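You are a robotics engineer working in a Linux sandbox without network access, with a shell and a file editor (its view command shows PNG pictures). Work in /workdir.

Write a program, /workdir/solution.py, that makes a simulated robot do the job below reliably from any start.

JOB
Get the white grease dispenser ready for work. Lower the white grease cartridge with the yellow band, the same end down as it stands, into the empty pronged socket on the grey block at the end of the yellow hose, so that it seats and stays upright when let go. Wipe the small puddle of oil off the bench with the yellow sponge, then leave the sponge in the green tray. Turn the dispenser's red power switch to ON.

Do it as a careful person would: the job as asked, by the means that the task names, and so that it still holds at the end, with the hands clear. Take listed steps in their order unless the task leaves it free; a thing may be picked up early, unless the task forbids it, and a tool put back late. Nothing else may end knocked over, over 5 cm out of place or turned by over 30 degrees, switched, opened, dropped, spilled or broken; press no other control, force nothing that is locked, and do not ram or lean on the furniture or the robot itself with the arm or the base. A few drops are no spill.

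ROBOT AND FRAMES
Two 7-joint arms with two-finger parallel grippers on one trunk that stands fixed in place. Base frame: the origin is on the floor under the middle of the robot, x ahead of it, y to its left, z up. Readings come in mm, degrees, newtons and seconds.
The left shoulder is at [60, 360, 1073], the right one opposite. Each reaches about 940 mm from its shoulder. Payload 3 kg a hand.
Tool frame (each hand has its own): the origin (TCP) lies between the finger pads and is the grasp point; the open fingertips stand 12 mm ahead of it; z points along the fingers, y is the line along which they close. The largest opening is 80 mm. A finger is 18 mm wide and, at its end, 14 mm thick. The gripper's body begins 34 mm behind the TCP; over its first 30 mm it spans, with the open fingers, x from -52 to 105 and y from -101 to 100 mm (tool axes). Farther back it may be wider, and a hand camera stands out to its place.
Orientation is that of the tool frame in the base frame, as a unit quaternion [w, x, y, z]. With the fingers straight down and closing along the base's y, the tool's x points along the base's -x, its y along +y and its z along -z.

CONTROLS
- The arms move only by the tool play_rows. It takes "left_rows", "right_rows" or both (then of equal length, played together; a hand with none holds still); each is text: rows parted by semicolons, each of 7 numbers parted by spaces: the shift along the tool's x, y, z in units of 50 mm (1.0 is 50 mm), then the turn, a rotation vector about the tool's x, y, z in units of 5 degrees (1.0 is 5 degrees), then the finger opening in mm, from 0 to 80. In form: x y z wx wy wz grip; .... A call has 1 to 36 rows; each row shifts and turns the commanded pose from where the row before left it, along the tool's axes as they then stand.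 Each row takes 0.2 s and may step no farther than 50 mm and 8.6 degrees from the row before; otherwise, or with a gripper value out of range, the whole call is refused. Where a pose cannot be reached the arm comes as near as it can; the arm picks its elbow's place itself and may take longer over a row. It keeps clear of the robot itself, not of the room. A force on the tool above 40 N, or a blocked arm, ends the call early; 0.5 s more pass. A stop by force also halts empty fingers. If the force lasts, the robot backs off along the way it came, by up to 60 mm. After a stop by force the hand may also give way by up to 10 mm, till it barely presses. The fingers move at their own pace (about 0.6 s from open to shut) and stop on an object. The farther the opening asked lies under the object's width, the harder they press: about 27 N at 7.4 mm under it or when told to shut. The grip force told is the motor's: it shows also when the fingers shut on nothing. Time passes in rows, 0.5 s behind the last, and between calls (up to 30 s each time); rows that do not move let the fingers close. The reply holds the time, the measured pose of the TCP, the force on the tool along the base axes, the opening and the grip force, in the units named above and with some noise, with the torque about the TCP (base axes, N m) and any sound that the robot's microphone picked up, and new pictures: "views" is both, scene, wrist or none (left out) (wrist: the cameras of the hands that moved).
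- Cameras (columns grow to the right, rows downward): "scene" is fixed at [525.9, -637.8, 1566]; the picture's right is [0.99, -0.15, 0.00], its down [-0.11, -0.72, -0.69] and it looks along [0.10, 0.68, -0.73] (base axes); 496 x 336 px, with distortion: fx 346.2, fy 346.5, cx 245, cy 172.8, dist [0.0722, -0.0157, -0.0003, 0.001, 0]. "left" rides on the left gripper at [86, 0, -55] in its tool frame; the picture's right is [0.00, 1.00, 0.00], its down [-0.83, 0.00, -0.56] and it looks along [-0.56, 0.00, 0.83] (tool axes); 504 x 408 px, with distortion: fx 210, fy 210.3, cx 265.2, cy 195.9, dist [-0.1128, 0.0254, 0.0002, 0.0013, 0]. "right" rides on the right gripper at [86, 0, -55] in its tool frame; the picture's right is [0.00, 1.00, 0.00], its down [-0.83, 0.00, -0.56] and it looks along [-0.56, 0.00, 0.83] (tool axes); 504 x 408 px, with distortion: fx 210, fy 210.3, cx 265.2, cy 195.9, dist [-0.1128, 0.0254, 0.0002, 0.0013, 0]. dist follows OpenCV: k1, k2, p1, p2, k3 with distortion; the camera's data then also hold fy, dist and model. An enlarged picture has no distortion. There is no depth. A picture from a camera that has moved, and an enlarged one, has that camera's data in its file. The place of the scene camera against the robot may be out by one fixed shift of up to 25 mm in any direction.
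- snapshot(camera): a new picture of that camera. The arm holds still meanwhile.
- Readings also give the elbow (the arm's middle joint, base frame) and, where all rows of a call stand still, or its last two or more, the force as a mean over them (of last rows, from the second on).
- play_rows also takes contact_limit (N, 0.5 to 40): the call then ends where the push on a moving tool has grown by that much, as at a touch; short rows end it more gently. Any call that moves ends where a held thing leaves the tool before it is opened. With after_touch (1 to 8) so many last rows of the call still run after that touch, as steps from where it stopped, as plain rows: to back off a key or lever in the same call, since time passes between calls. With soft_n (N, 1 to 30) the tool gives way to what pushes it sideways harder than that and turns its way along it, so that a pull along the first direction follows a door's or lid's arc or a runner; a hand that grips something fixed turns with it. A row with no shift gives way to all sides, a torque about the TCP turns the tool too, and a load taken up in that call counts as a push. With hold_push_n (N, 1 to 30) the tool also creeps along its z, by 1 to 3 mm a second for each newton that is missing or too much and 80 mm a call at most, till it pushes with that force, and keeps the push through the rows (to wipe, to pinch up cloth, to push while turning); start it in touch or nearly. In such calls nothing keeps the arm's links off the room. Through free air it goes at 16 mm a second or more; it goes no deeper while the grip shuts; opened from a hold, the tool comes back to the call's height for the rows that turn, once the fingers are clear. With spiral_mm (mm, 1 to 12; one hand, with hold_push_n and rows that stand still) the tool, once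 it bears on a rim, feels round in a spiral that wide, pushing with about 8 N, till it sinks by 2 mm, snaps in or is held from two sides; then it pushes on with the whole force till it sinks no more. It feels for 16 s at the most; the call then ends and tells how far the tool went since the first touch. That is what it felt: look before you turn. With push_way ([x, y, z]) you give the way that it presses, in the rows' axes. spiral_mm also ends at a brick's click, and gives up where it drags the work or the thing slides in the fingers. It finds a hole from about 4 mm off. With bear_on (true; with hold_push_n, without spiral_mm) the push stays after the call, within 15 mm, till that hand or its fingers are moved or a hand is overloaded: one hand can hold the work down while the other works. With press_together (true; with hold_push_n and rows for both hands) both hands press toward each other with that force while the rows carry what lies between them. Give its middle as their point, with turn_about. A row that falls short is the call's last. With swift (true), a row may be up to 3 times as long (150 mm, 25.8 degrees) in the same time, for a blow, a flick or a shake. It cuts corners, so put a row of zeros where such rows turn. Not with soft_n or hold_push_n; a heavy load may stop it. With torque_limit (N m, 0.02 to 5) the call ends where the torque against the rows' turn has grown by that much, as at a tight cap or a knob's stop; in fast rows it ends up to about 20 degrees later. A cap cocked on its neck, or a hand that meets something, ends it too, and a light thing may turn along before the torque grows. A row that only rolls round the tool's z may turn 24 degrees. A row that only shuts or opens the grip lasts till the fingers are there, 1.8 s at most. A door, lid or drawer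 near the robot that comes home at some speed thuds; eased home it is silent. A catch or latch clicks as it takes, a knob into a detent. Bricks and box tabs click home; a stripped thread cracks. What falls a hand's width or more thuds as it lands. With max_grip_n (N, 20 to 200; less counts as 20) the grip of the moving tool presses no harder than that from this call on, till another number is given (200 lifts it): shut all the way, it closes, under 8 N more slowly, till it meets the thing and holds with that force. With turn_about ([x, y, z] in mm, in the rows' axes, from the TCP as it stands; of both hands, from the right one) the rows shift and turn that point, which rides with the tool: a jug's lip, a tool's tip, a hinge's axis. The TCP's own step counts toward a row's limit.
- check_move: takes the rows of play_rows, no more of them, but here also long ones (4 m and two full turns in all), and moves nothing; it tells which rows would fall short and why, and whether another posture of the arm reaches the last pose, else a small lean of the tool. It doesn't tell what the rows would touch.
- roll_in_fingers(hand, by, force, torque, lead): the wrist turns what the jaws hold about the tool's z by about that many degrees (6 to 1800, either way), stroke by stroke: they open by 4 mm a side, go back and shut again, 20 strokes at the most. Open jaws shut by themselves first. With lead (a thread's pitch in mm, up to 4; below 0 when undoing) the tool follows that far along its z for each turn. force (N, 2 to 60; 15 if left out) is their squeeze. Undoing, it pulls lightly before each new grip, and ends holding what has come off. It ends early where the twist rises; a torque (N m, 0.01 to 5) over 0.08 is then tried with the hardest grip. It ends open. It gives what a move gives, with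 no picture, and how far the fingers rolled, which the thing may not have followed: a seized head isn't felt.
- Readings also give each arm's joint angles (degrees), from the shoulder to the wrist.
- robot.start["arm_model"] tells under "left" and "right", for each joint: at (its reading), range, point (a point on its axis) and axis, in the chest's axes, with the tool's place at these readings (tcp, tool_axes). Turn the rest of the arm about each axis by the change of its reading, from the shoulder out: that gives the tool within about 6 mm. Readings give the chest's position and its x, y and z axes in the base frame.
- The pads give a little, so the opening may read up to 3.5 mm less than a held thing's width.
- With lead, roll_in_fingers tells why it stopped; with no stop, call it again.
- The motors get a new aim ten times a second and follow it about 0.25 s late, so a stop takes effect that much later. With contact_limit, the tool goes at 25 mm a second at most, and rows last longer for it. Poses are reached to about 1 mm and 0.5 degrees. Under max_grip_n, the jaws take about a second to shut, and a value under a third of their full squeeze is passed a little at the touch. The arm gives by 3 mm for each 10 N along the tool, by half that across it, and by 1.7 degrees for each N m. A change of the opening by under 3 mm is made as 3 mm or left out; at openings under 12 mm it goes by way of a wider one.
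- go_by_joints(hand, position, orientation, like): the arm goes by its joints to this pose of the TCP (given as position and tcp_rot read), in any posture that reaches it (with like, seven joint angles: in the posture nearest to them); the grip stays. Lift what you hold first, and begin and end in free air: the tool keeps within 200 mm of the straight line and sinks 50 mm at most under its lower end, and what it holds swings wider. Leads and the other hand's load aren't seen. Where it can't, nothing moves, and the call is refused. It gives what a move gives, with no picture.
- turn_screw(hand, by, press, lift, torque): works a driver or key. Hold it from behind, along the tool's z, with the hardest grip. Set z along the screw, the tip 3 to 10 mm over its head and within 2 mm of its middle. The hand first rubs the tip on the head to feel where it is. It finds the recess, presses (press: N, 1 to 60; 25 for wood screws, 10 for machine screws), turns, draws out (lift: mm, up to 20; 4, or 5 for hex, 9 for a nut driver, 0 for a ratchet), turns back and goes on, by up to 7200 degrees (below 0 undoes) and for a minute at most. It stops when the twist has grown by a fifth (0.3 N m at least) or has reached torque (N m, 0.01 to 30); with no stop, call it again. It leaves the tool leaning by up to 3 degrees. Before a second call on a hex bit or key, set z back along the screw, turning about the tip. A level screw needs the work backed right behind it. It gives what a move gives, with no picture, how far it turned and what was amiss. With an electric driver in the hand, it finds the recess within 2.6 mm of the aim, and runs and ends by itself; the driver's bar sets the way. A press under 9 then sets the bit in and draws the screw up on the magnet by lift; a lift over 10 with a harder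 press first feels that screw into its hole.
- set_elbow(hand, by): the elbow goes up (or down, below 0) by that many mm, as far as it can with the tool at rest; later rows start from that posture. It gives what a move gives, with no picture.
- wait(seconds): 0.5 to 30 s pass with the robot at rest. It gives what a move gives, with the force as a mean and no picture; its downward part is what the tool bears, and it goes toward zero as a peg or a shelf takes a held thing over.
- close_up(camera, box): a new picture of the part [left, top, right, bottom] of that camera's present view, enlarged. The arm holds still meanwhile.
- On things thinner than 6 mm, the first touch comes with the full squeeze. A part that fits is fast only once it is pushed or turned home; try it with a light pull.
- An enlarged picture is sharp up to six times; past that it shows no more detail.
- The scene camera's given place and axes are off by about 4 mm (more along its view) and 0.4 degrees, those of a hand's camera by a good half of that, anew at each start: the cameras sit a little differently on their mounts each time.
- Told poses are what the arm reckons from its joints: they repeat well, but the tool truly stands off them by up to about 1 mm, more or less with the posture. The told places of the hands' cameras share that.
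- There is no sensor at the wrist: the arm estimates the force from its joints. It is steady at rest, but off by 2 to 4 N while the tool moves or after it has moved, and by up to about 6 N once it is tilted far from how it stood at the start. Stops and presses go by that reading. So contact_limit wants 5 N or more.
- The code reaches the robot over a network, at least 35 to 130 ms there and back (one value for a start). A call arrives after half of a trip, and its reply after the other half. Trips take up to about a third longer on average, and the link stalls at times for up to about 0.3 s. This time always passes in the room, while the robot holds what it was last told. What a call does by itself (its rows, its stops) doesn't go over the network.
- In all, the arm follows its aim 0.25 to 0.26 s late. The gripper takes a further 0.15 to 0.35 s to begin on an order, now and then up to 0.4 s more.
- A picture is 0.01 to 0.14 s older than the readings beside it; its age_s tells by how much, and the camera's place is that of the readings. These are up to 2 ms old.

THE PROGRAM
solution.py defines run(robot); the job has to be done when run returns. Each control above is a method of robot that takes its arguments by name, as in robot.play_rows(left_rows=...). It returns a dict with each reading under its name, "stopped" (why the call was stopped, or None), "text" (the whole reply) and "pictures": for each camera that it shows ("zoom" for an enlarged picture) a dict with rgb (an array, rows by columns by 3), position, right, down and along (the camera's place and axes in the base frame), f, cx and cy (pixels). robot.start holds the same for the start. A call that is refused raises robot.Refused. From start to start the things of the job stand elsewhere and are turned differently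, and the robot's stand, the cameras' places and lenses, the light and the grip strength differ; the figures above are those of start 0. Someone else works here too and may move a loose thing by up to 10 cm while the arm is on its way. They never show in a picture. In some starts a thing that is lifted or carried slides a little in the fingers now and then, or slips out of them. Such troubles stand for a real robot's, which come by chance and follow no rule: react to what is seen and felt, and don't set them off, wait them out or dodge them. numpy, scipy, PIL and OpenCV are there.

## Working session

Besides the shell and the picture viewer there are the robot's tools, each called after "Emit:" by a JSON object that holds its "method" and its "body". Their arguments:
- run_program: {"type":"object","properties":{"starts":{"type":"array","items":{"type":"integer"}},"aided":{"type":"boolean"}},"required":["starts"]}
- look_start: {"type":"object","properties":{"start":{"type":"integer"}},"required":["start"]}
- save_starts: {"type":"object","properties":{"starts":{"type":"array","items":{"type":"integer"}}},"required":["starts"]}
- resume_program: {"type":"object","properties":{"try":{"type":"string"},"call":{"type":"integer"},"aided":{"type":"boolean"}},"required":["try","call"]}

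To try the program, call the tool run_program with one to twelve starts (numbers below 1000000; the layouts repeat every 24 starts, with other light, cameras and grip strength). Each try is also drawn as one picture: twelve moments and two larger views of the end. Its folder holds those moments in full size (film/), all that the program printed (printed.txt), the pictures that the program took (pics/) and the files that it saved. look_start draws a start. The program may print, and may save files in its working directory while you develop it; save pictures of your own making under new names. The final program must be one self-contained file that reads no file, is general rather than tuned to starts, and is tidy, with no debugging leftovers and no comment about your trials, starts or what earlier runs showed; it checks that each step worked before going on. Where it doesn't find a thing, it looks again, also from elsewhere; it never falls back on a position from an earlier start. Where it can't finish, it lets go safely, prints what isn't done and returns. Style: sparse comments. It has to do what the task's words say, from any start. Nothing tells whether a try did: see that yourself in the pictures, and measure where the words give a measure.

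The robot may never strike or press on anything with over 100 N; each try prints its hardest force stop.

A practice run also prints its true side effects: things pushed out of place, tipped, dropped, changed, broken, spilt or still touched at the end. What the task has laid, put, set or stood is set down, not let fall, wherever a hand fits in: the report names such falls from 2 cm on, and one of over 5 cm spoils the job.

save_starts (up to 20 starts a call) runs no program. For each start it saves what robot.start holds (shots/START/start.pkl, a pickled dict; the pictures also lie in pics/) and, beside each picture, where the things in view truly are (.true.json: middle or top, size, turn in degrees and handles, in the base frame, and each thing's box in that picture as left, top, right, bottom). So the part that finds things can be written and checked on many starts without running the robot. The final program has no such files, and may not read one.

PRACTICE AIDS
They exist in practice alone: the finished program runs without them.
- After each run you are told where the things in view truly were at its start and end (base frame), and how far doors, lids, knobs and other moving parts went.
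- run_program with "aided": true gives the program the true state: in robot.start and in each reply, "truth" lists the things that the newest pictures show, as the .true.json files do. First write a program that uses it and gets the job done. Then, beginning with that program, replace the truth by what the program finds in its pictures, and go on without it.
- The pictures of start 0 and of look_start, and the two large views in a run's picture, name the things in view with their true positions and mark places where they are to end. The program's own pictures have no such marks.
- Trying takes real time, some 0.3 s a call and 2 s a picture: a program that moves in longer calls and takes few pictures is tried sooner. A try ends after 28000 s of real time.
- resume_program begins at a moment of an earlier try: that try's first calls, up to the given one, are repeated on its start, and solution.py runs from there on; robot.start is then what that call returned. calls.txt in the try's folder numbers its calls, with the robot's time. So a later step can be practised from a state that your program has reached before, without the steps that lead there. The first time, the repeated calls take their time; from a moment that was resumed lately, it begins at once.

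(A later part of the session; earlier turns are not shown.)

```bash
cd /workdir; cat dev/parts/2_vision.py
```

```text
TUBE_POINTS = rings(TUBE_RADIUS, np.linspace(0, TUBE_LENGTH, 9), 12)
TRAY_OUTLINE = np.vstack([corners((-98, -73.5, 20), (98, 73.5, 48)), corners((-97, -67, 0), (97, 67, 0))])


class Picture:
    """A camera picture with its projection and its colour classes."""

    def __init__(self, data, tool=None, opening=80.0, load=()):
        self.eye = np.array(data['position'], float)
        self.axes = np.array([data['right'], data['down'], data['along']], float)
        self.focal = np.array([data['f'], data.get('fy', data['f'])], float)
        self.centre = np.array([data['cx'], data['cy']], float)
        self.dist = np.array(data.get('dist', np.zeros(5)), float)
        self.rgb = cv2.GaussianBlur(np.asarray(data['rgb'], np.float32), (0, 0), 0.7)
        self.height, self.width = self.rgb.shape[:2]
        self.on_hand = tool is not None
        self.clear = self.past_hand(tool, opening) if self.on_hand else np.ones(self.rgb.shape[:2], bool)
        if len(load):
            self.clear &= ~self.cover(placed(tool, load), 4)
        r, g, b = (self.rgb[..., i] + 2 for i in range(3))
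        self.greenness, self.warmth = g - r, r - b
        self.red_ratio, self.blue_ratio = red, blue = r / g, b / g
        lit = self.clear & (self.rgb.max(2) > 30)
        self.green = lit & (red < 0.78) & (blue < 1.0)
        self.tray = lit & (red < 0.45) & (blue < 0.72)
        self.yellow = lit & (red > 0.9) & (red < 1.42) & (blue < 0.52)
        self.orange = lit & (red > 1.42) & (red < 3.0) & (blue < 0.66)
        self.red = lit & (red > 1.8) & (blue > 0.66)
        self.white = lit & (red > 0.8) & (red < 1.2) & (blue > 0.75)

    def past_hand(self, tool, opening):
        """Which pixels are not covered by the camera's own gripper."""
        columns, rows = np.meshgrid(np.arange(1.5, self.width, 4), np.arange(1.5, self.height, 4))
        far = self.eye + 500 * self.rays(np.c_[columns.ravel(), rows.ravel()])
        parts = finger_bounds(opening) + [((-21, -140, -103), (21, 140, -34))]
        gripper = Boxes([(tool, np.subtract(low, 3), np.add(high, 3)) for low, high in parts])
        covered = gripper.hide(self.eye, far).reshape(rows.shape).astype(np.uint8)
        return cv2.resize(covered, (self.width, self.height), interpolation=cv2.INTER_NEAREST) == 0

    def ideal(self, points):
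        """Image-plane coordinates of points, without the lens distortion."""
        p = (np.asarray(points, float) - self.eye) @ self.axes.T
        return p[..., :2] / np.maximum(p[..., 2:], 1.0)

    def project(self, points):
        x, y = np.moveaxis(np.clip(self.ideal(points), -2.5, 2.5), -1, 0)
        k1, k2, p1, p2, k3 = self.dist
        r2 = x * x + y * y
        scale = np.maximum(1 + r2 * (k1 + r2 * (k2 + r2 * k3)), 0.7)
        bent = np.stack([x * scale + 2 * p1 * x * y + p2 * (r2 + 2 * x * x),
                         y * scale + 2 * p2 * x * y + p1 * (r2 + 2 * y * y)], -1)
        return bent * self.focal + self.centre

    def undistort(self, pixels):
        bent = (np.asarray(pixels, float).reshape(-1, 1, 2) - self.centre) / self.focal
        stop = (cv2.TERM_CRITERIA_COUNT, 12, 0)
        return cv2.undistortPointsIter(bent, np.eye(3), self.dist, None, None, stop).reshape(-1, 2)

    def rays(self, pixels):
        ideal = self.undistort(pixels)
        rays = np.c_[ideal, np.ones(len(ideal))] @ self.axes
        return rays / np.linalg.norm(rays, axis=1, keepdims=True)

    def at_height(self, pixels, z):
        rays = self.rays(pixels)
        return self.eye + rays * ((z - self.eye[2]) / np.minimum(rays[:, 2:], -1e-3))

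    def pick(self, mask, pixels, margin=0):
        """The mask at the pixels; False outside the picture."""
        column, row = np.moveaxis(np.round(pixels).astype(int), -1, 0)
        inside = (column >= margin) & (column < self.width - margin) & (row >= margin) & (row < self.height - margin)
        return inside & mask[np.clip(row, 0, self.height - 1), np.clip(column, 0, self.width - 1)]

    def sample(self, image, pixels):
        return cv2.remap(image, pixels.astype(np.float32), None, cv2.INTER_LINEAR, borderMode=cv2.BORDER_REPLICATE)

    def sees(self, points, occluders=None):
        visible = self.pick(self.clear, self.project(points), 3)
        return visible if occluders is None else visible & ~occluders.hide(self.eye, points)

    def cover(self, points, grow=0):
        """The pixels covered by the convex hull of the points."""
        mask = np.zeros((self.height, self.width), np.uint8)
        cv2.fillConvexPoly(mask, cv2.convexHull(np.round(self.project(points)).astype(np.int32)), 1)
        return grown(mask, grow)

    def scale(self, point):
        """Pixels per mm at a point."""
        return self.focal[0] / max((point - self.eye) @ self.axes[2], 20.0)


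def disc(radius):
    return cv2.getStructuringElement(cv2.MORPH_ELLIPSE, (2 * int(radius) + 1,) * 2)


def grown(mask, radius):
    return cv2.dilate(mask.astype(np.uint8), disc(radius)) > 0


def opened(mask, radius):
    return cv2.morphologyEx(mask.astype(np.uint8), cv2.MORPH_OPEN, disc(radius)) > 0


def blobs(mask, least, most=8):
    """The largest patches of a mask, as (mask, middle)."""
    count, labels, stats, middles = cv2.connectedComponentsWithStats(mask.astype(np.uint8))
    order = sorted(range(1, count), key=lambda i: -stats[i, cv2.CC_STAT_AREA])
    return [(labels == i, middles[i]) for i in order[:most] if stats[i, cv2.CC_STAT_AREA] >= least]


def outline(mask):
    found = cv2.findContours(mask.astype(np.uint8), cv2.RETR_EXTERNAL, cv2.CHAIN_APPROX_NONE)[0]
    return np.vstack(found).reshape(-1, 2).astype(float)


def fit_outlines(pic, guess, parts, occluders=None, prior=None):
    """Fit convex parts to their masks by matching how far each reaches in many directions.

    A part is a mask and a function from the parameters to the part's visible points.
    Returns the parameters and the typical misfit in pixels.
    """
    directions, measured = rings(1, [0], 32)[:, :2].T, []
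    for mask, shape in parts:
        if mask.any():
            pixels = outline(mask)
            reach = pic.undistort(pixels) @ directions
            uncut = pic.pick(~grown(~pic.clear, 2), pixels[reach.argmax(0)], 2)
            measured.append((shape, reach.max(0), uncut))
    values, misfit = np.array(guess, float), np.inf
    for softness in (4.0, 1.0):
        trusted = []
        for shape, _, uncut in measured:
            points = shape(values)
            trusted.append(uncut & pic.sees(points[(pic.ideal(points) @ directions).argmax(0)], occluders))
        if sum(use.sum() for use in trusted) < 8:
            return values, np.inf

        def misses(v):
            return np.concatenate([((pic.ideal(shape(v)) @ directions).max(0) - reach)[use] * pic.focal[0]
                                   for (shape, reach, _), use in zip(measured, trusted)])

        values = least_squares(lambda v: np.r_[misses(v), prior(v) if prior else []], values, loss='cauchy',
                               f_scale=softness, x_scale='jac', max_nfev=30).x
        misfit = np.median(np.abs(misses(values)))
    return values, misfit


def share(hits, among):
    return (hits & among).sum() / max(among.sum(), 1)


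def overlap(pic, mask, points):
    """How well the hull of a mask matches that of the points, where the picture is clear."""
    hull = cv2.fillConvexPoly(np.zeros(mask.shape, np.uint8), cv2.convexHull(outline(mask).astype(np.int32)), 1) > 0
    covered = pic.cover(points)
    return share(hull & covered, (hull | covered) & pic.clear)


def in_work_area(station, point):
    x, y, _ = local(station, point)
    return BENCH_FRONT - 20 < x < 370 and -620 < y < 900


def station_score(pictures, stations):
    """How well each station pose explains where the pictures show green mat, from -1 to 1."""
    mat = np.vstack([lattice((-300, -520, BENCH), (-120, 700, BENCH), 45), lattice((-90, 80, BENCH), (300, 270, BENCH), 40)])
    other = np.vstack([lattice((-360, -520, BENCH), (-330, 700, BENCH), 40), lattice((-85, -230, 845), (60, -60, 845), 30),
                       lattice((-80, -450, 880), (-80, -280, 1040), 30), lattice((-80, 335, 840), (-80, 475, 1040), 35)])
    points, sign = np.vstack([mat, other]), np.r_[np.ones(len(mat)), -np.ones(len(other))]
    world = np.array([placed(s, points) for s in stations])
    agree, seen = np.zeros(len(stations)), np.zeros(len(stations))
    for pic in pictures:
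        pixels = pic.project(world)
        visible = pic.pick(pic.clear, pixels)
        agree += (visible * sign * (2 * pic.pick(pic.green, pixels) - 1)).sum(1)
        seen += visible.sum(1)
    return agree / np.maximum(seen, 0.4 * len(points) * len(pictures))


def station_edges(eye, names, spacing):
    """Points on the equipment's outline seen from the eye, with a step along it and one towards the mat."""
    line = np.linspace((BENCH_FRONT, -500, BENCH), (BENCH_FRONT, 800, BENCH), 60)
    found = [(line, line + Y, line + X)] if 'bench' in names else []
    for low, high in (np.array(STATION[name], float) for name in names if name in STATION):
        for along, side_a, side_b in itertools.product(range(3), (0, 1), (0, 1)):
            a, b = (along + 1) % 3, (along + 2) % 3
            start = low.copy()
            start[a], start[b] = (low, high)[side_a][a], (low, high)[side_b][b]
            outward = np.zeros(3)
            outward[a], outward[b] = 2 * side_a - 1, 2 * side_b - 1
            facing = (eye - start) * outward > 0
            if facing[a] != facing[b]:
                step = np.eye(3)[along]
                points = start + np.arange(4, high[along] - low[along] - 3, spacing)[:, None] * step
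                found.append((points, points + step, points + outward))
    return [np.vstack(column) for column in zip(*found)]


def trace_edges(pic, pose, edges, image, window, occluders, inner, outer):
    """Where the image really rises across the model's edges: their points, normals and found pixels.

    An edge point comes with a step along its edge and one towards the side where the image is higher.
    """
    use = pic.sees(placed(pose, edges[0]), occluders)
    points = edges[0][use]
    if not use.any():
        return points, np.zeros((0, 2)), np.zeros((0, 2))
    pixels, ahead, higher = (pic.project(placed(pose, column[use])) for column in edges)
    normals = (ahead - pixels) @ np.array([[0, 1], [-1, 0]])
    normals *= np.sign(((higher - pixels) * normals).sum(1, keepdims=True) + 1e-9)
    normals /= np.linalg.norm(normals, axis=1, keepdims=True) + 1e-9
    steps = np.arange(-window - 3, window + 3.1, 0.5)
    track = pixels[:, None] + steps[:, None] * normals[:, None]
    profile = pic.sample(image, track)
    rise = np.zeros_like(profile)
    rise[:, 2:-2] = np.maximum(profile[:, 4:] - profile[:, :-4], 0)
    strength = rise[:, 6:-6] * (pic.pick(outer, track)[:, :-12] & pic.pick(inner, track)[:, 12:])
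    around = strength.argmax(1)[:, None] + 6 + np.arange(-3, 4)
    weight = np.take_along_axis(rise, around, 1) ** 2 + 1e-9
    offset = (weight * steps[around]).sum(1) / weight.sum(1)
    good = strength.max(1) > 4
    return points[good], normals[good], (pixels + offset[:, None] * normals)[good]


def fit_edges(pictures, guess, pose_of, trace, windows, stiffness=0.05):
    """Pull a model onto the edges that trace finds, in ever narrower windows; also returns how many points fit."""
    values, fitting = np.array(guess, float), 0
    for window in windows:
        found = [(pic, *trace(pic, pose_of(values), window)) for pic in pictures]

        def misses(v):
            return np.concatenate([((pic.project(placed(pose_of(v), points)) - targets) * normals).sum(1)
                                   for pic, points, normals, targets in found])

        if len(misses(values)) < 15:
            return values, 0
        start = values
        values = least_squares(lambda v: np.r_[misses(v), (v - start) * stiffness], start, loss='soft_l1', f_scale=window / 5).x
        fitting = (np.abs(misses(values)) < windows[-1] / 2).sum()
    return values, fitting


def fit_station(pictures, guess, names, spacing, windows):
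    """Refine the station's x, y, yaw and, if given, height on its outline against the mat."""
    def trace(pic, pose, window):
        edges = station_edges(local(pose, pic.eye), names, spacing)
        mat, other = pic.green & ~pic.tray, pic.clear & ~pic.green & ~pic.yellow
        return trace_edges(pic, pose, edges, pic.greenness, window, station_boxes(pose), mat, other)

    return fit_edges(pictures, guess, lambda v: flat_pose(*v), trace, windows)


def flat_values(pose):
    return [*pose[0][:2], heading(pose[1][:, 0])]


def find_socket(pic, station):
    """The station's pose from a close view of the socket, its height as this camera sees it; or None."""
    values = fit_station([pic], flat_values(station), ('block', 'plate'), 2.5, (24, 12, 6))[0]
    values, fitting = fit_station([pic], [*values, 0], ('block', 'plate'), 2.5, (6, 4, 3))
    found = flat_pose(*values)
    return found if fitting > 60 and np.linalg.norm(found[0] - station[0]) < 15 else None


def find_station(pictures):
    """Try each red spot as either power knob, at every bearing, and refine the best pose."""
    guesses = []
    for pic in pictures:
        for _, middle in blobs(pic.red, 12):
            spot = pic.at_height(middle, KNOB_FACE[2])[0]
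            for knob, yaw in itertools.product((KNOB_FACE, POT_KNOB_FACE), range(-90, 91, 3)):
                rotation = turn(Z, yaw)
                guess = ((spot - rotation @ (knob + 8 * X)) * [1, 1, 0], rotation)
                if -1300 < local(guess, np.zeros(3))[0] < BENCH_FRONT - 150:
                    guesses.append(guess)
    if not guesses:
        return None
    station = guesses[station_score(pictures, guesses).argmax()]
    near = [pic for pic in pictures if pic.on_hand]
    names = ('bench', 'block', 'plate', 'dispenser', 'pot box')
    values, fitting = fit_station(near, flat_values(station), names, 10, (14, 8, 4, 3))
    station = flat_pose(*values)
    return station if fitting > 60 and station_score(near, [station])[0] > 0.55 else None


def tube_side(eye, tube, span, radius=TUBE_RADIUS):
    """The rims of a stretch of a cylinder, as far as they face the eye."""
    x, y, _ = local(tube, eye)
    half = np.arccos(min(radius / max(np.hypot(x, y), 1e-6), 1.0))
    a = np.arctan2(y, x) + np.linspace(-half, half, 19)
    return placed(tube, np.vstack([np.c_[radius * np.cos(a), radius * np.sin(a), np.full(19, h)] for h in span]))


def tube_cap(eye, tube):
    side = tube_side(eye, tube, CAP, TUBE_RADIUS + 0.5)
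    if local(tube, eye)[2] < TUBE_LENGTH:
        return side
    return np.vstack([side, placed(tube, rings(TUBE_RADIUS + 0.5, [TUBE_LENGTH]))])


def tube_score(pic, tube, occluders):
    """How well the picture shows cap, band and white body where this pose puts them, from 0 to 1."""
    stretches = [(pic.orange, (117, 123)), (pic.yellow, np.linspace(36, 86, 6)), (pic.white, (8, 22, 97, 109))]
    shares = []
    for mask, heights in stretches:
        points = rings(TUBE_RADIUS, heights, 24)
        normals = points * [1, 1, 0] / TUBE_RADIUS
        if mask is pic.orange:
            top = np.vstack([rings(r, [TUBE_LENGTH], 12) for r in (6, 13)])
            points, normals = np.vstack([points, top]), np.vstack([normals, np.tile(Z, (len(top), 1))])
        sight = local(tube, pic.eye) - points
        facing = (sight * normals).sum(1) > 0.25 * np.linalg.norm(sight, axis=1)
        visible = facing & pic.sees(placed(tube, points), occluders)
        if visible.sum() >= 6:
            shares.append(share(pic.pick(mask, pic.project(placed(tube, points))), visible))
    return np.mean(shares) if len(shares) >= 2 else 0.0


def tube_edges(eye):
    """The borders of band and cap seen from the eye, each with a step along it and one into the colour."""
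    half = np.arccos(min(TUBE_RADIUS / max(np.hypot(*eye[:2]), 1e-6), 1.0))
    arc, sides = np.linspace(-0.8, 0.8, 15) * half, np.repeat([-half, half], 10)
    heights = np.tile(np.linspace(BAND[0] + 6, BAND[1] - 6, 10), 2)

    def at(bearing, height):
        bearing = bearing + np.arctan2(eye[1], eye[0])
        return np.c_[TUBE_RADIUS * np.cos(bearing), TUBE_RADIUS * np.sin(bearing), np.broadcast_to(height, bearing.shape)]

    found = [(at(arc, h), at(arc + 0.05, h), at(arc, h + into)) for h, into in ((BAND[0], 1), (BAND[1], -1), (CAP[0], 1))]
    found.append((at(sides, heights), at(sides, heights + 1), at(sides / 2, heights)))
    return [np.vstack(column) for column in zip(*found)]


def fit_tube(pic, guess, pose_of, occluders):
    """Fit the cartridge's band and cap; pose_of turns the parameters into its pose (origin at the foot)."""
    values = guess = np.array(guess, float)
    for slack in (14, 5):
        tube = pose_of(values)
        room = 2 + slack * pic.scale(placed(tube, 80 * Z))
        near_band = pic.cover(placed(tube, rings(TUBE_RADIUS, BAND, 12)), room) & pic.yellow
        band = grown(opened(near_band & (pic.blue_ratio < 0.25), 1), 3) & near_band
        band = opened(cv2.morphologyEx(band.astype(np.uint8), cv2.MORPH_CLOSE, disc(room / 5)), room / 5)
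        cap = opened(pic.cover(placed(tube, rings(TUBE_RADIUS, CAP, 12)), room) & pic.orange, 1)
        parts = [(band, lambda v: tube_side(pic.eye, pose_of(v), BAND))]
        parts += [(mask, lambda v: tube_cap(pic.eye, pose_of(v))) for mask, _ in blobs(cap, 12, 1)]
        values, misfit = fit_outlines(pic, values, parts, occluders, lambda v: 0.03 * (v - guess))
    if np.isinf(misfit):
        return pose_of(guess), 0.0

    def trace(_, tube, window):
        coloured = pic.yellow | pic.orange
        return trace_edges(pic, tube, tube_edges(local(tube, pic.eye)), pic.warmth, window, occluders, coloured, ~coloured)

    fits = [fit_edges([pic], start, pose_of, trace, (6, 4, 2), 0.1) for start in (values, guess)]
    tube = pose_of(max(fits, key=lambda fit: fit[1])[0])
    return tube, tube_score(pic, tube, occluders)


def standing_tube(v, ground=BENCH):
    return np.array([v[0], v[1], ground]), np.eye(3)


def lying_tube(v, ground=BENCH):
    rotation = turn(Z, v[2]) @ turn(Y, 90)
    return np.array([v[0], v[1], ground + TUBE_RADIUS]) - 60 * rotation[:, 2], rotation


def fit_free_tube(pic, near, occluders):
    """Fit the cartridge's place and lean, starting from a pose near by."""
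    def pose_of(v):
        rotation = near[1] @ spin(np.radians([v[3], v[4], 0]))
        return placed(near, 80 * Z) + v[:3] - 80 * rotation[:, 2], rotation
    return fit_tube(pic, np.zeros(5), pose_of, occluders)


def fit_held_tube(pic, tool, in_hand):
    """Fit the cartridge between the pads, where it can only shift and pivot about the closing line."""
    def pose_of(v):
        return composed(tool, composed((v[:3], turn(Y, v[3])), in_hand))
    fits = [fit_tube(pic, [*(slide * in_hand[1][:, 2]), 0], pose_of, None) for slide in (0, -14)]
    return max(fits, key=lambda fit: round(fit[1], 1))


def ground_under(station, point):
    """The height of the bench, the plate or the block at a place."""
    x, y, _ = local(station, point)
    tops = [high[2] for low, high in (STATION['plate'], STATION['block']) if low[0] < x < high[0] and low[1] < y < high[1]]
    return max(tops, default=BENCH)


def find_tube(pic, station):
    """The cartridge standing, lying or leaning somewhere on the bench, or None."""
    occluders, found = station_boxes(station), []
    bands = [middle for _, middle in blobs(opened(pic.yellow & (pic.blue_ratio < 0.3), 1), 15)]
    for (_, cap), ground in itertools.product(blobs(opened(pic.orange, 1), 12), (BENCH, PLATE)):
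        guesses = [(pic.at_height(cap, ground + 121)[0, :2], standing_tube)] if pic.eye[2] > ground + 150 else []
        for band in bands:
            guesses.append((pic.at_height(band, ground + 66)[0, :2], standing_tube))
            top, middle = pic.at_height([cap, band], ground + 26)
            if 35 < np.linalg.norm(top - middle) < 90:
                guesses.append((np.r_[middle[:2], heading(top - middle)], lying_tube))
        for guess, model in guesses:
            middle, top = placed(model(guess, ground), [62 * Z, 120 * Z])
            possible = in_work_area(station, middle) and (ground == BENCH or ground_under(station, middle) > BENCH)
            if possible and np.linalg.norm(pic.project(top) - cap) < 4 + 30 * pic.scale(top):
                tube, score = fit_tube(pic, guess, functools.partial(model, ground=ground), occluders)
                found.append((tube, score - 0.1 * (occluders.gap(placed(tube, [30 * Z, 95 * Z])) < 14)))
    tube, score = max(found, key=lambda fit: fit[1], default=(None, 0))
    if 0.3 < score < 0.85 and pic.on_hand:
        leaning, better = fit_free_tube(pic, tube, occluders)
        if better > max(score + 0.15, 0.8) and abs(placed(leaning, TUBE_POINTS)[:, 2].min() - PLATE) < 32:
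            return leaning
    return tube if score > 0.62 else None


def fit_flat_box(pic, mask, shape, top, occluders):
    """Fit place and yaw of a box-like thing to its mask; returns its pose on the floor plane and the overlap."""
    (x, y), (a, b), yaw = cv2.minAreaRect(pic.at_height(outline(mask), top)[:, :2].astype(np.float32))
    yaw += 0 if a > b else 90
    parts = [(mask, lambda v: placed(flat_pose(*v), shape))]
    fits = [fit_outlines(pic, [x, y, yaw + extra], parts, occluders) for extra in (0, 90)]
    values, misfit = min(fits, key=lambda fit: fit[1])
    pose = flat_pose(*values)
    if misfit > 1.5 + 3 * pic.scale(placed(pose, top * Z)) or pic.sees(placed(pose, shape)).mean() < 0.6:
        return pose, 0.0
    return pose, overlap(pic, mask, placed(pose, shape))


def tray_blobs(pic, station):
    mask = pic.tray & ~pic.cover(placed(station, corners(*STATION['button'])), 1)
    mask = opened(cv2.morphologyEx(mask.astype(np.uint8), cv2.MORPH_CLOSE, disc(2)), 2)
    return [blob for blob, middle in blobs(mask, 400, 3) if in_work_area(station, pic.at_height(middle, BENCH + 25)[0])]


def find_tray(pic, station):
    """The tray's pose (origin under its middle), or None."""
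    occluders = station_boxes(station)
    found = [fit_flat_box(pic, blob, TRAY_OUTLINE + BENCH * Z, BENCH + 40, occluders) for blob in tray_blobs(pic, station)]
    tray, match = max(found, key=lambda fit: fit[1], default=(None, 0))
    return shifted(tray, BENCH * Z) if match > 0.7 else None


def tray_stands(pic, station, tray):
    """Whether a close, partial view agrees with the tray's pose: its rim is there, and nothing of it beyond."""
    x, y, z = TRAY * [0.5, 0.5, 1]
    shares = []
    for by in (-5, 16):
        rim = lattice((-x - by, -y - by, z - 3), (x + by, y + by, z + 7), 10)
        rim = placed(tray, rim[(rim[:, 2] < z) & (np.abs(rim[:, :2]) > [x + by - 1, y + by - 1]).any(1)])
        shares.append(share(pic.pick(grown(pic.tray, 3), pic.project(rim)), pic.sees(rim, station_boxes(station))))
    return shares[0] > 0.8 and shares[1] < 0.3


def find_sponge(pic, station, tube=None):
    """The sponge's pose (origin in its middle), lying flat or on a side, or None."""
    mask, occluders, found = pic.yellow & (pic.blue_ratio < 0.48), station_boxes(station), []
    if tube is not None:
        mask &= ~pic.cover(placed(tube, TUBE_POINTS), 2)
        occluders += tube_boxes(tube)
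    for blob, middle in blobs(opened(mask, 2), 80, 4):
        spot = pic.at_height(middle, BENCH + 35)[0]
        if not in_work_area(station, spot):
            continue
        for lie, doubt in ((np.eye(3), 0.0), (turn(X, 90), 0.05), (turn(Y, 90), 0.05)):
            size = np.abs(lie) @ SPONGE
            for ground in {BENCH, ground_under(station, spot)}:
                shape = corners(*upright_bounds(size - 1.5)) + ground * Z
                pose, match = fit_flat_box(pic, blob, shape, ground + size[2], occluders)
                sunk = ground < ground_under(station, pose[0])
                found.append(((pose[0] + (ground + size[2] / 2) * Z, pose[1] @ lie), match - doubt - 0.1 * sunk))
    sponge, match = max(found, key=lambda fit: fit[1], default=(None, 0))
    return sponge if match > 0.66 else None


def find_oil(pic, station, occluders, middle, reach, depth, least):
    """The olive patches within reach of the middle, largest first, and the mat that was in view; all as points.

    A patch is short of blue by depth against the mat, over at least this many square mm.
    """
    x, y = np.meshgrid(*[np.arange(-reach, reach, 1.5)] * 2)
    points = np.stack([middle[0] + x, middle[1] + y, np.full_like(x, BENCH)], -1)
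    pixels, sight = pic.project(points), points - pic.eye
    foreign = pic.tray & (pic.red_ratio < 0.38) | pic.yellow | pic.orange | (pic.red_ratio > 0.8) & (pic.blue_ratio < 0.68)
    mat = pic.pick(pic.green & (pic.red_ratio > 0.44), pixels) & ~grown(pic.pick(opened(foreign, 1), pixels), 6)
    mat &= -sight[..., 2] > 0.4 * np.linalg.norm(sight, axis=-1)
    mat &= ~grown(~pic.sees(points.reshape(-1, 3), occluders).reshape(x.shape), 3)
    mat &= local(station, points)[..., 0] > BENCH_FRONT + 6
    if mat.sum() < 500:
        return [], points[mat]
    colour = cv2.GaussianBlur(pic.sample(pic.rgb, pixels) * mat[..., None], (0, 0), 1.0) + 1e-3
    blue = np.log(colour[..., 2] / colour[..., 1])
    tint = (np.median(blue[mat]) - blue) * mat
    return [points[blob] for blob, _ in blobs(tint > depth, least / 1.5 ** 2)], points[mat]


def find_knob(pic, station):
    """The middle of the dispenser knob's face and its pointer's angle, clockwise from straight up; or None."""
    def knob_at(v):
        return placed(station, KNOB_FACE + [0, v[0], v[1]]), station[1] @ turn(Y, 90)

    body = rings(KNOB_RADIUS, (0, KNOB_LENGTH))
    scale = pic.scale(knob_at((0, 0))[0])
    near = pic.cover(placed(knob_at((0, 0)), body), 12 * scale)
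    red = opened(near & (pic.red | pic.orange & (pic.red_ratio > 2.3)), 1)
    if red.sum() < 0.5 * np.pi * (KNOB_RADIUS * scale) ** 2:
        return None
    values, misfit = fit_outlines(pic, [0, 0], [(red, lambda v: placed(knob_at(v), body))])
    if misfit > 1 + 1.5 * scale:
        return None
    face = knob_at(values)[0]
    degrees = np.arange(-180, 180, 2.0)
    ways = np.c_[np.zeros(180), -np.sin(np.radians(degrees)), np.cos(np.radians(degrees))] @ station[1].T
    spokes = face - 0.5 * station[1][:, 0] + ways[:, None] * np.linspace(5, 11.5, 8)[:, None]
    paleness = pic.sample(1 / pic.red_ratio, pic.project(spokes)).mean(1)
    paleness -= np.median(paleness)
    if paleness.max() < 0.15:
        return None
    weight = np.maximum(paleness - paleness.max() / 2, 0)
    return face, np.degrees(np.angle(weight @ np.exp(1j * np.radians(degrees))))
```

```bash
cd /workdir; cat dev/parts/3_arm.py; cat dev/parts/9_debug.py
```

```text
class Setback(Exception):
    """Something didn't go as planned; the step looks again and starts over."""


class Blocked(Setback):
    """The arm's model can't make this move."""


Posture = collections.namedtuple('Posture', 'joints pose opening load')
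HAND_POINTS = np.vstack([lattice(low, high, 13) for low, high in HAND])
CAMERA_PLACE, CAMERA_ALONG, CAMERA_UP = np.array([86.0, 0, -55]), np.array([-0.56, 0, 0.83]), np.array([0.83, 0, 0.56])
NOTHING = np.zeros((0, 3))


@functools.lru_cache(None)
def hand_points(opening):
    return np.vstack([HAND_POINTS] + [lattice(low, high, 10) for low, high in finger_bounds(opening)])


def hand_gap(poses, room, opening, load=NOTHING):
    """The least clearance of the hand and its load at the poses; negative if the hand meets the bench."""
    hand = np.vstack([placed(pose, hand_points(round(opening))) for pose in poses])
    if hand[:, 2].min() < BENCH + 4:
        return -1.0
    return room.gap(np.vstack([hand] + [placed(pose, load) for pose in poses]))


def steps_between(start, end, length, degrees):
    """Evenly spaced poses from after start up to end."""
    shift, twist = end[0] - start[0], spin_between(start[1], end[1])
    count = int(np.ceil(max(np.linalg.norm(shift) / length, np.degrees(np.linalg.norm(twist)) / degrees, 1e-9)))
    return [(start[0] + shift * i / count, spin(twist * i / count) @ start[1]) for i in range(1, count + 1)]


def backed(pose, distance):
    return shifted(pose, -distance * pose[1][:, 2])


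class Arm:
    """One arm: a model to rehearse moves on, and the calls that make them."""

    def __init__(self, robot, side):
        self.robot, self.side = robot, side
        model = robot.start['arm_model'][side]
        chest = (np.array(robot.start['chest position'], float), np.array(robot.start['chest axes'], float).T)
        self.zero, self.limits = np.radians(model['at']), np.radians(model['range'])
        self.pivots = placed(chest, model['point'])
        self.hinges = np.array([unit(chest[1] @ axis) for axis in model['axis']])
        self.tool = (placed(chest, model['tcp']), Rotation.from_matrix(chest[1] @ np.array(model['tool_axes']).T).as_matrix())
        self.shoulder = self.pivots[0]
        self.opening, self.load, self.holding = 80.0, NOTHING, None
        self.note(robot.start)

    def note(self, reply):
        w, x, y, z = reply[f'{self.side}_tcp_rot']
        self.pose = (np.array(reply[f'{self.side}_position'], float), Rotation.from_quat([x, y, z, w]).as_matrix())
        self.joints = np.radians(reply[f'{self.side}_joint angles'])
        self.width = reply[f'{self.side}_gripper_width']
        return reply

    @property
    def posture(self):
        return Posture(self.joints, self.pose, self.opening, self.load)

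    def forward(self, joints):
        rotation, shift, pivots, hinges = np.eye(3), np.zeros(3), [], []
        for pivot, hinge, by in zip(self.pivots, self.hinges, joints - self.zero):
            pivots.append(rotation @ pivot + shift)
            hinges.append(rotation @ hinge)
            rotation = rotation @ spin(hinge * by)
            shift = pivots[-1] - rotation @ pivot
        return (rotation @ self.tool[0] + shift, rotation @ self.tool[1]), np.array(pivots), np.array(hinges)

    def solve(self, joints, pose):
        """The nearest joint angles for a pose close by, as the robot picks them, and balls around its links."""
        start = joints
        for _ in range(6):
            (position, rotation), pivots, hinges = self.forward(joints)
            miss = np.r_[(pose[0] - position) / 300, cv2.Rodrigues(pose[1] @ rotation.T)[0].ravel()]
            if np.abs(miss).max() < 0.002:
                room = np.minimum(joints - self.limits[:, 0], self.limits[:, 1] - joints)
                tight = (room < np.radians(4)) & (np.abs(joints - self.limits.mean(1)) > np.abs(start - self.limits.mean(1)))
                if tight.any() or np.abs(joints - start).max() > 0.4:
                    break
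                elbow, wrist = pivots[3], pivots[5]
                balls = [*np.linspace(elbow, wrist, 8), *np.linspace(placed(pose, -160 * Z), placed(pose, -250 * Z), 4)]
                balls += [wrist + side * 65 * hinges[5] + back * (elbow - wrist) for side in (-1, 1) for back in (0, 0.25)]
                return joints, np.array(balls)
            jacobian = np.vstack([np.cross(hinges, position - pivots).T / 300, hinges.T])
            joints = joints + jacobian.T @ np.linalg.solve(jacobian @ jacobian.T + 1e-4 * np.eye(6), miss)
        raise Blocked('out of reach')

    def reach_left(self, pose):
        """How much farther the wrist could stretch at this pose."""
        x, y, z = local(pose, self.shoulder)
        return 719 - np.hypot(np.hypot(x, y) - 88, z + 207)

    def glide(self, posture, path, room, need=3.0):
        """Rehearse straight moves through the path's poses; returns the posture at the end."""
        poses = [p for a, b in zip([posture.pose] + path, path) for p in steps_between(a, b, 15, 4)]
        if hand_gap(poses, room, posture.opening, posture.load) < need:
            raise Blocked('no room for the hand')
        joints, links = posture.joints, []
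        for pose in poses:
            joints, balls = self.solve(joints, pose)
            links.append(balls)
        links = np.vstack(links)
        if room.gap(links, 55) < 3 or links[:, 2].min() < BENCH + 60:
            raise Blocked('no room for the arm')
        return posture._replace(joints=joints, pose=path[-1])

    def route(self, posture, goal, room):
        """A free way to the goal: straight, or by way of raised and drawn-back poses. Returns (path, posture)."""
        start = posture.pose
        ends = [hand_gap([pose], room, posture.opening, posture.load) for pose in (start, goal)]
        if ends[1] < 3 or self.reach_left(goal) < 0:
            raise Blocked('goal not free')
        need = min(20.0, 0.8 * min(ends))

        def aside(pose, up, back):
            return shifted(pose, up * Z + back * unit((self.shoulder - pose[0]) * [1, 1, 0]))

        detours = [(50, 0), (20, 90), (100, 60), (90, 180), (200, 120)]
        paths = [[goal]] + [[aside(start, *d), aside(goal, *d), goal] for d in detours]
        for detour in detours[2:]:
            first, last = aside(start, *detour), aside(goal, *detour)
            between = (first[0] + last[0]) / 2
            facing = aim(heading(between - self.shoulder), 75)
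            if len(posture.load):
                facing = turn(Z, heading(facing[:, 1]) - heading(start[1][:, 1])) @ start[1]
            paths.append([first, (between, facing), last, goal])
        for path in paths:
            try:
                return path, self.glide(posture, path, room, need)
            except Blocked:
                pass
        raise Blocked('no free way')

    def play(self, path, length=35.0, degrees=6.5, **options):
        """Move straight through the path's poses; returns the last reply."""
        rows, at = [], self.pose
        for goal in path:
            for pose in steps_between(at, goal, length, degrees):
                twist = np.degrees(Rotation.from_matrix(at[1].T @ pose[1]).as_rotvec())
                rows.append([*(local(at, pose[0]) / 50), *(twist / 5), self.opening])
                at = pose
            rows.append([0, 0, 0, 0, 0, 0, self.opening])
        rows = [' '.join(f'{value:.4f}' for value in row) for row in rows[:-1]]
        for first in range(0, len(rows), 36):
            reply = self.note(self.robot.play_rows(**{f'{self.side}_rows': ';'.join(rows[first:first + 36])}, **options))
            log(self.side, 'play', len(rows), options, 'at', self.pose[0], 'err', self.pose[0] - path[-1][0], 'w', self.width, 'F', reply[f'{self.side}_contact_force'], 't', reply['clock'], (reply['stopped'] or '')[:200].replace('the force on the tool changed by as much as was','touch'), [l for l in reply['text'].split('\n') if 'heard' in l] or '')
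            self.check_hold()
            if reply['stopped']:
                break
        return reply

    def check_hold(self):
        if self.holding and self.width < 6:
            what, self.holding, self.load = self.holding, None, NOTHING
            raise Setback(f'the {what} slipped out of the fingers')

    def off_by(self, goal):
        return max(np.linalg.norm(goal[0] - self.pose[0]), 100 * np.linalg.norm(spin_between(self.pose[1], goal[1])))

    def move(self, path, length=35.0, degrees=6.5, within=2.5, **options):
        """Move through free air and make sure of arriving."""
        reply = self.play(path, length, degrees, **options)
        if not reply['stopped'] and within < self.off_by(path[-1]) < 20:
            reply = self.play(path[-1:], 5, 2, **options)
        if self.off_by(path[-1]) > within + 2:
            raise Setback(f'the {self.side} hand fell short: {reply["stopped"]}')

    def travel(self, goal, room):
        self.move(self.route(self.posture, goal, room)[0], *((22, 5) if self.holding else (35, 6.5)))

    def lower(self, goal, slack=4.0, force=6.0):
        """Go down until the load touches, at most slack under the goal; returns the height over the goal."""
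        for _ in range(3):
            before = self.pose[0][2]
            reply = self.play([shifted(goal, -slack * Z)], 4, contact_limit=force)
            if not reply['stopped'] or self.pose[0][2] - goal[0][2] < 2 or before - self.pose[0][2] < 1.5:
                break
        return self.pose[0][2] - goal[0][2]

    def set_fingers(self, opening):
        if opening > 0:
            self.holding, self.load = None, NOTHING
        self.opening = opening
        self.note(self.robot.play_rows(**{f'{self.side}_rows': f'0 0 0 0 0 0 {opening:.1f}'}))
        log(self.side, 'fingers', opening, self.width)

    def grasp(self, what, widths, load):
        self.set_fingers(0)
        if not widths[0] < self.width < widths[1]:
            raise Setback(f'the fingers closed to {self.width:.0f} mm, which is not the {what}')
        self.holding, self.load = what, load

    def picture(self, around=None):
        """A picture from the hand's camera; enlarged to the given points, if any."""
        reply = self.robot.snapshot(camera=self.side)
        pic = Picture(reply['pictures'][self.side], self.pose, self.width)
        keep(reply['pictures'][self.side], self.pose, self.width)
        if around is None:
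            return pic
        pixels, size = pic.project(around), np.array([pic.width, pic.height])
        half = size / 2 * np.clip((np.ptp(pixels, axis=0) / size).max(), 0.2, 1.0)
        middle = np.clip((pixels.min(0) + pixels.max(0)) / 2, half, size - half)
        box = [int(v) for v in (*(middle - half), *(middle + half))]
        zoom = self.robot.close_up(camera=self.side, box=box)['pictures']['zoom']
        keep(zoom, self.pose, self.width)
        return Picture(zoom, self.pose, self.width)




import pickle, builtins
np.set_printoptions(precision=2, suppress=True, linewidth=200)
KEPT, LOG = [], []
def log(*a):
    LOG.append(' '.join(str(round(float(x), 2) if isinstance(x, (float, np.floating)) else x) for x in a))
def print(*a):
    log('>>>', *a); builtins.print(*a)
def keep(data, pose, width):
    KEPT.append((data, pose, width)); log('  pic', len(KEPT) - 1)
_run = run
def run(robot):
    try:
        _run(robot)
    finally:
        pickle.dump(KEPT, open('kept.pkl', 'wb'))
        open('log.txt', 'w').write('\n'.join(LOG) + '\n')
```

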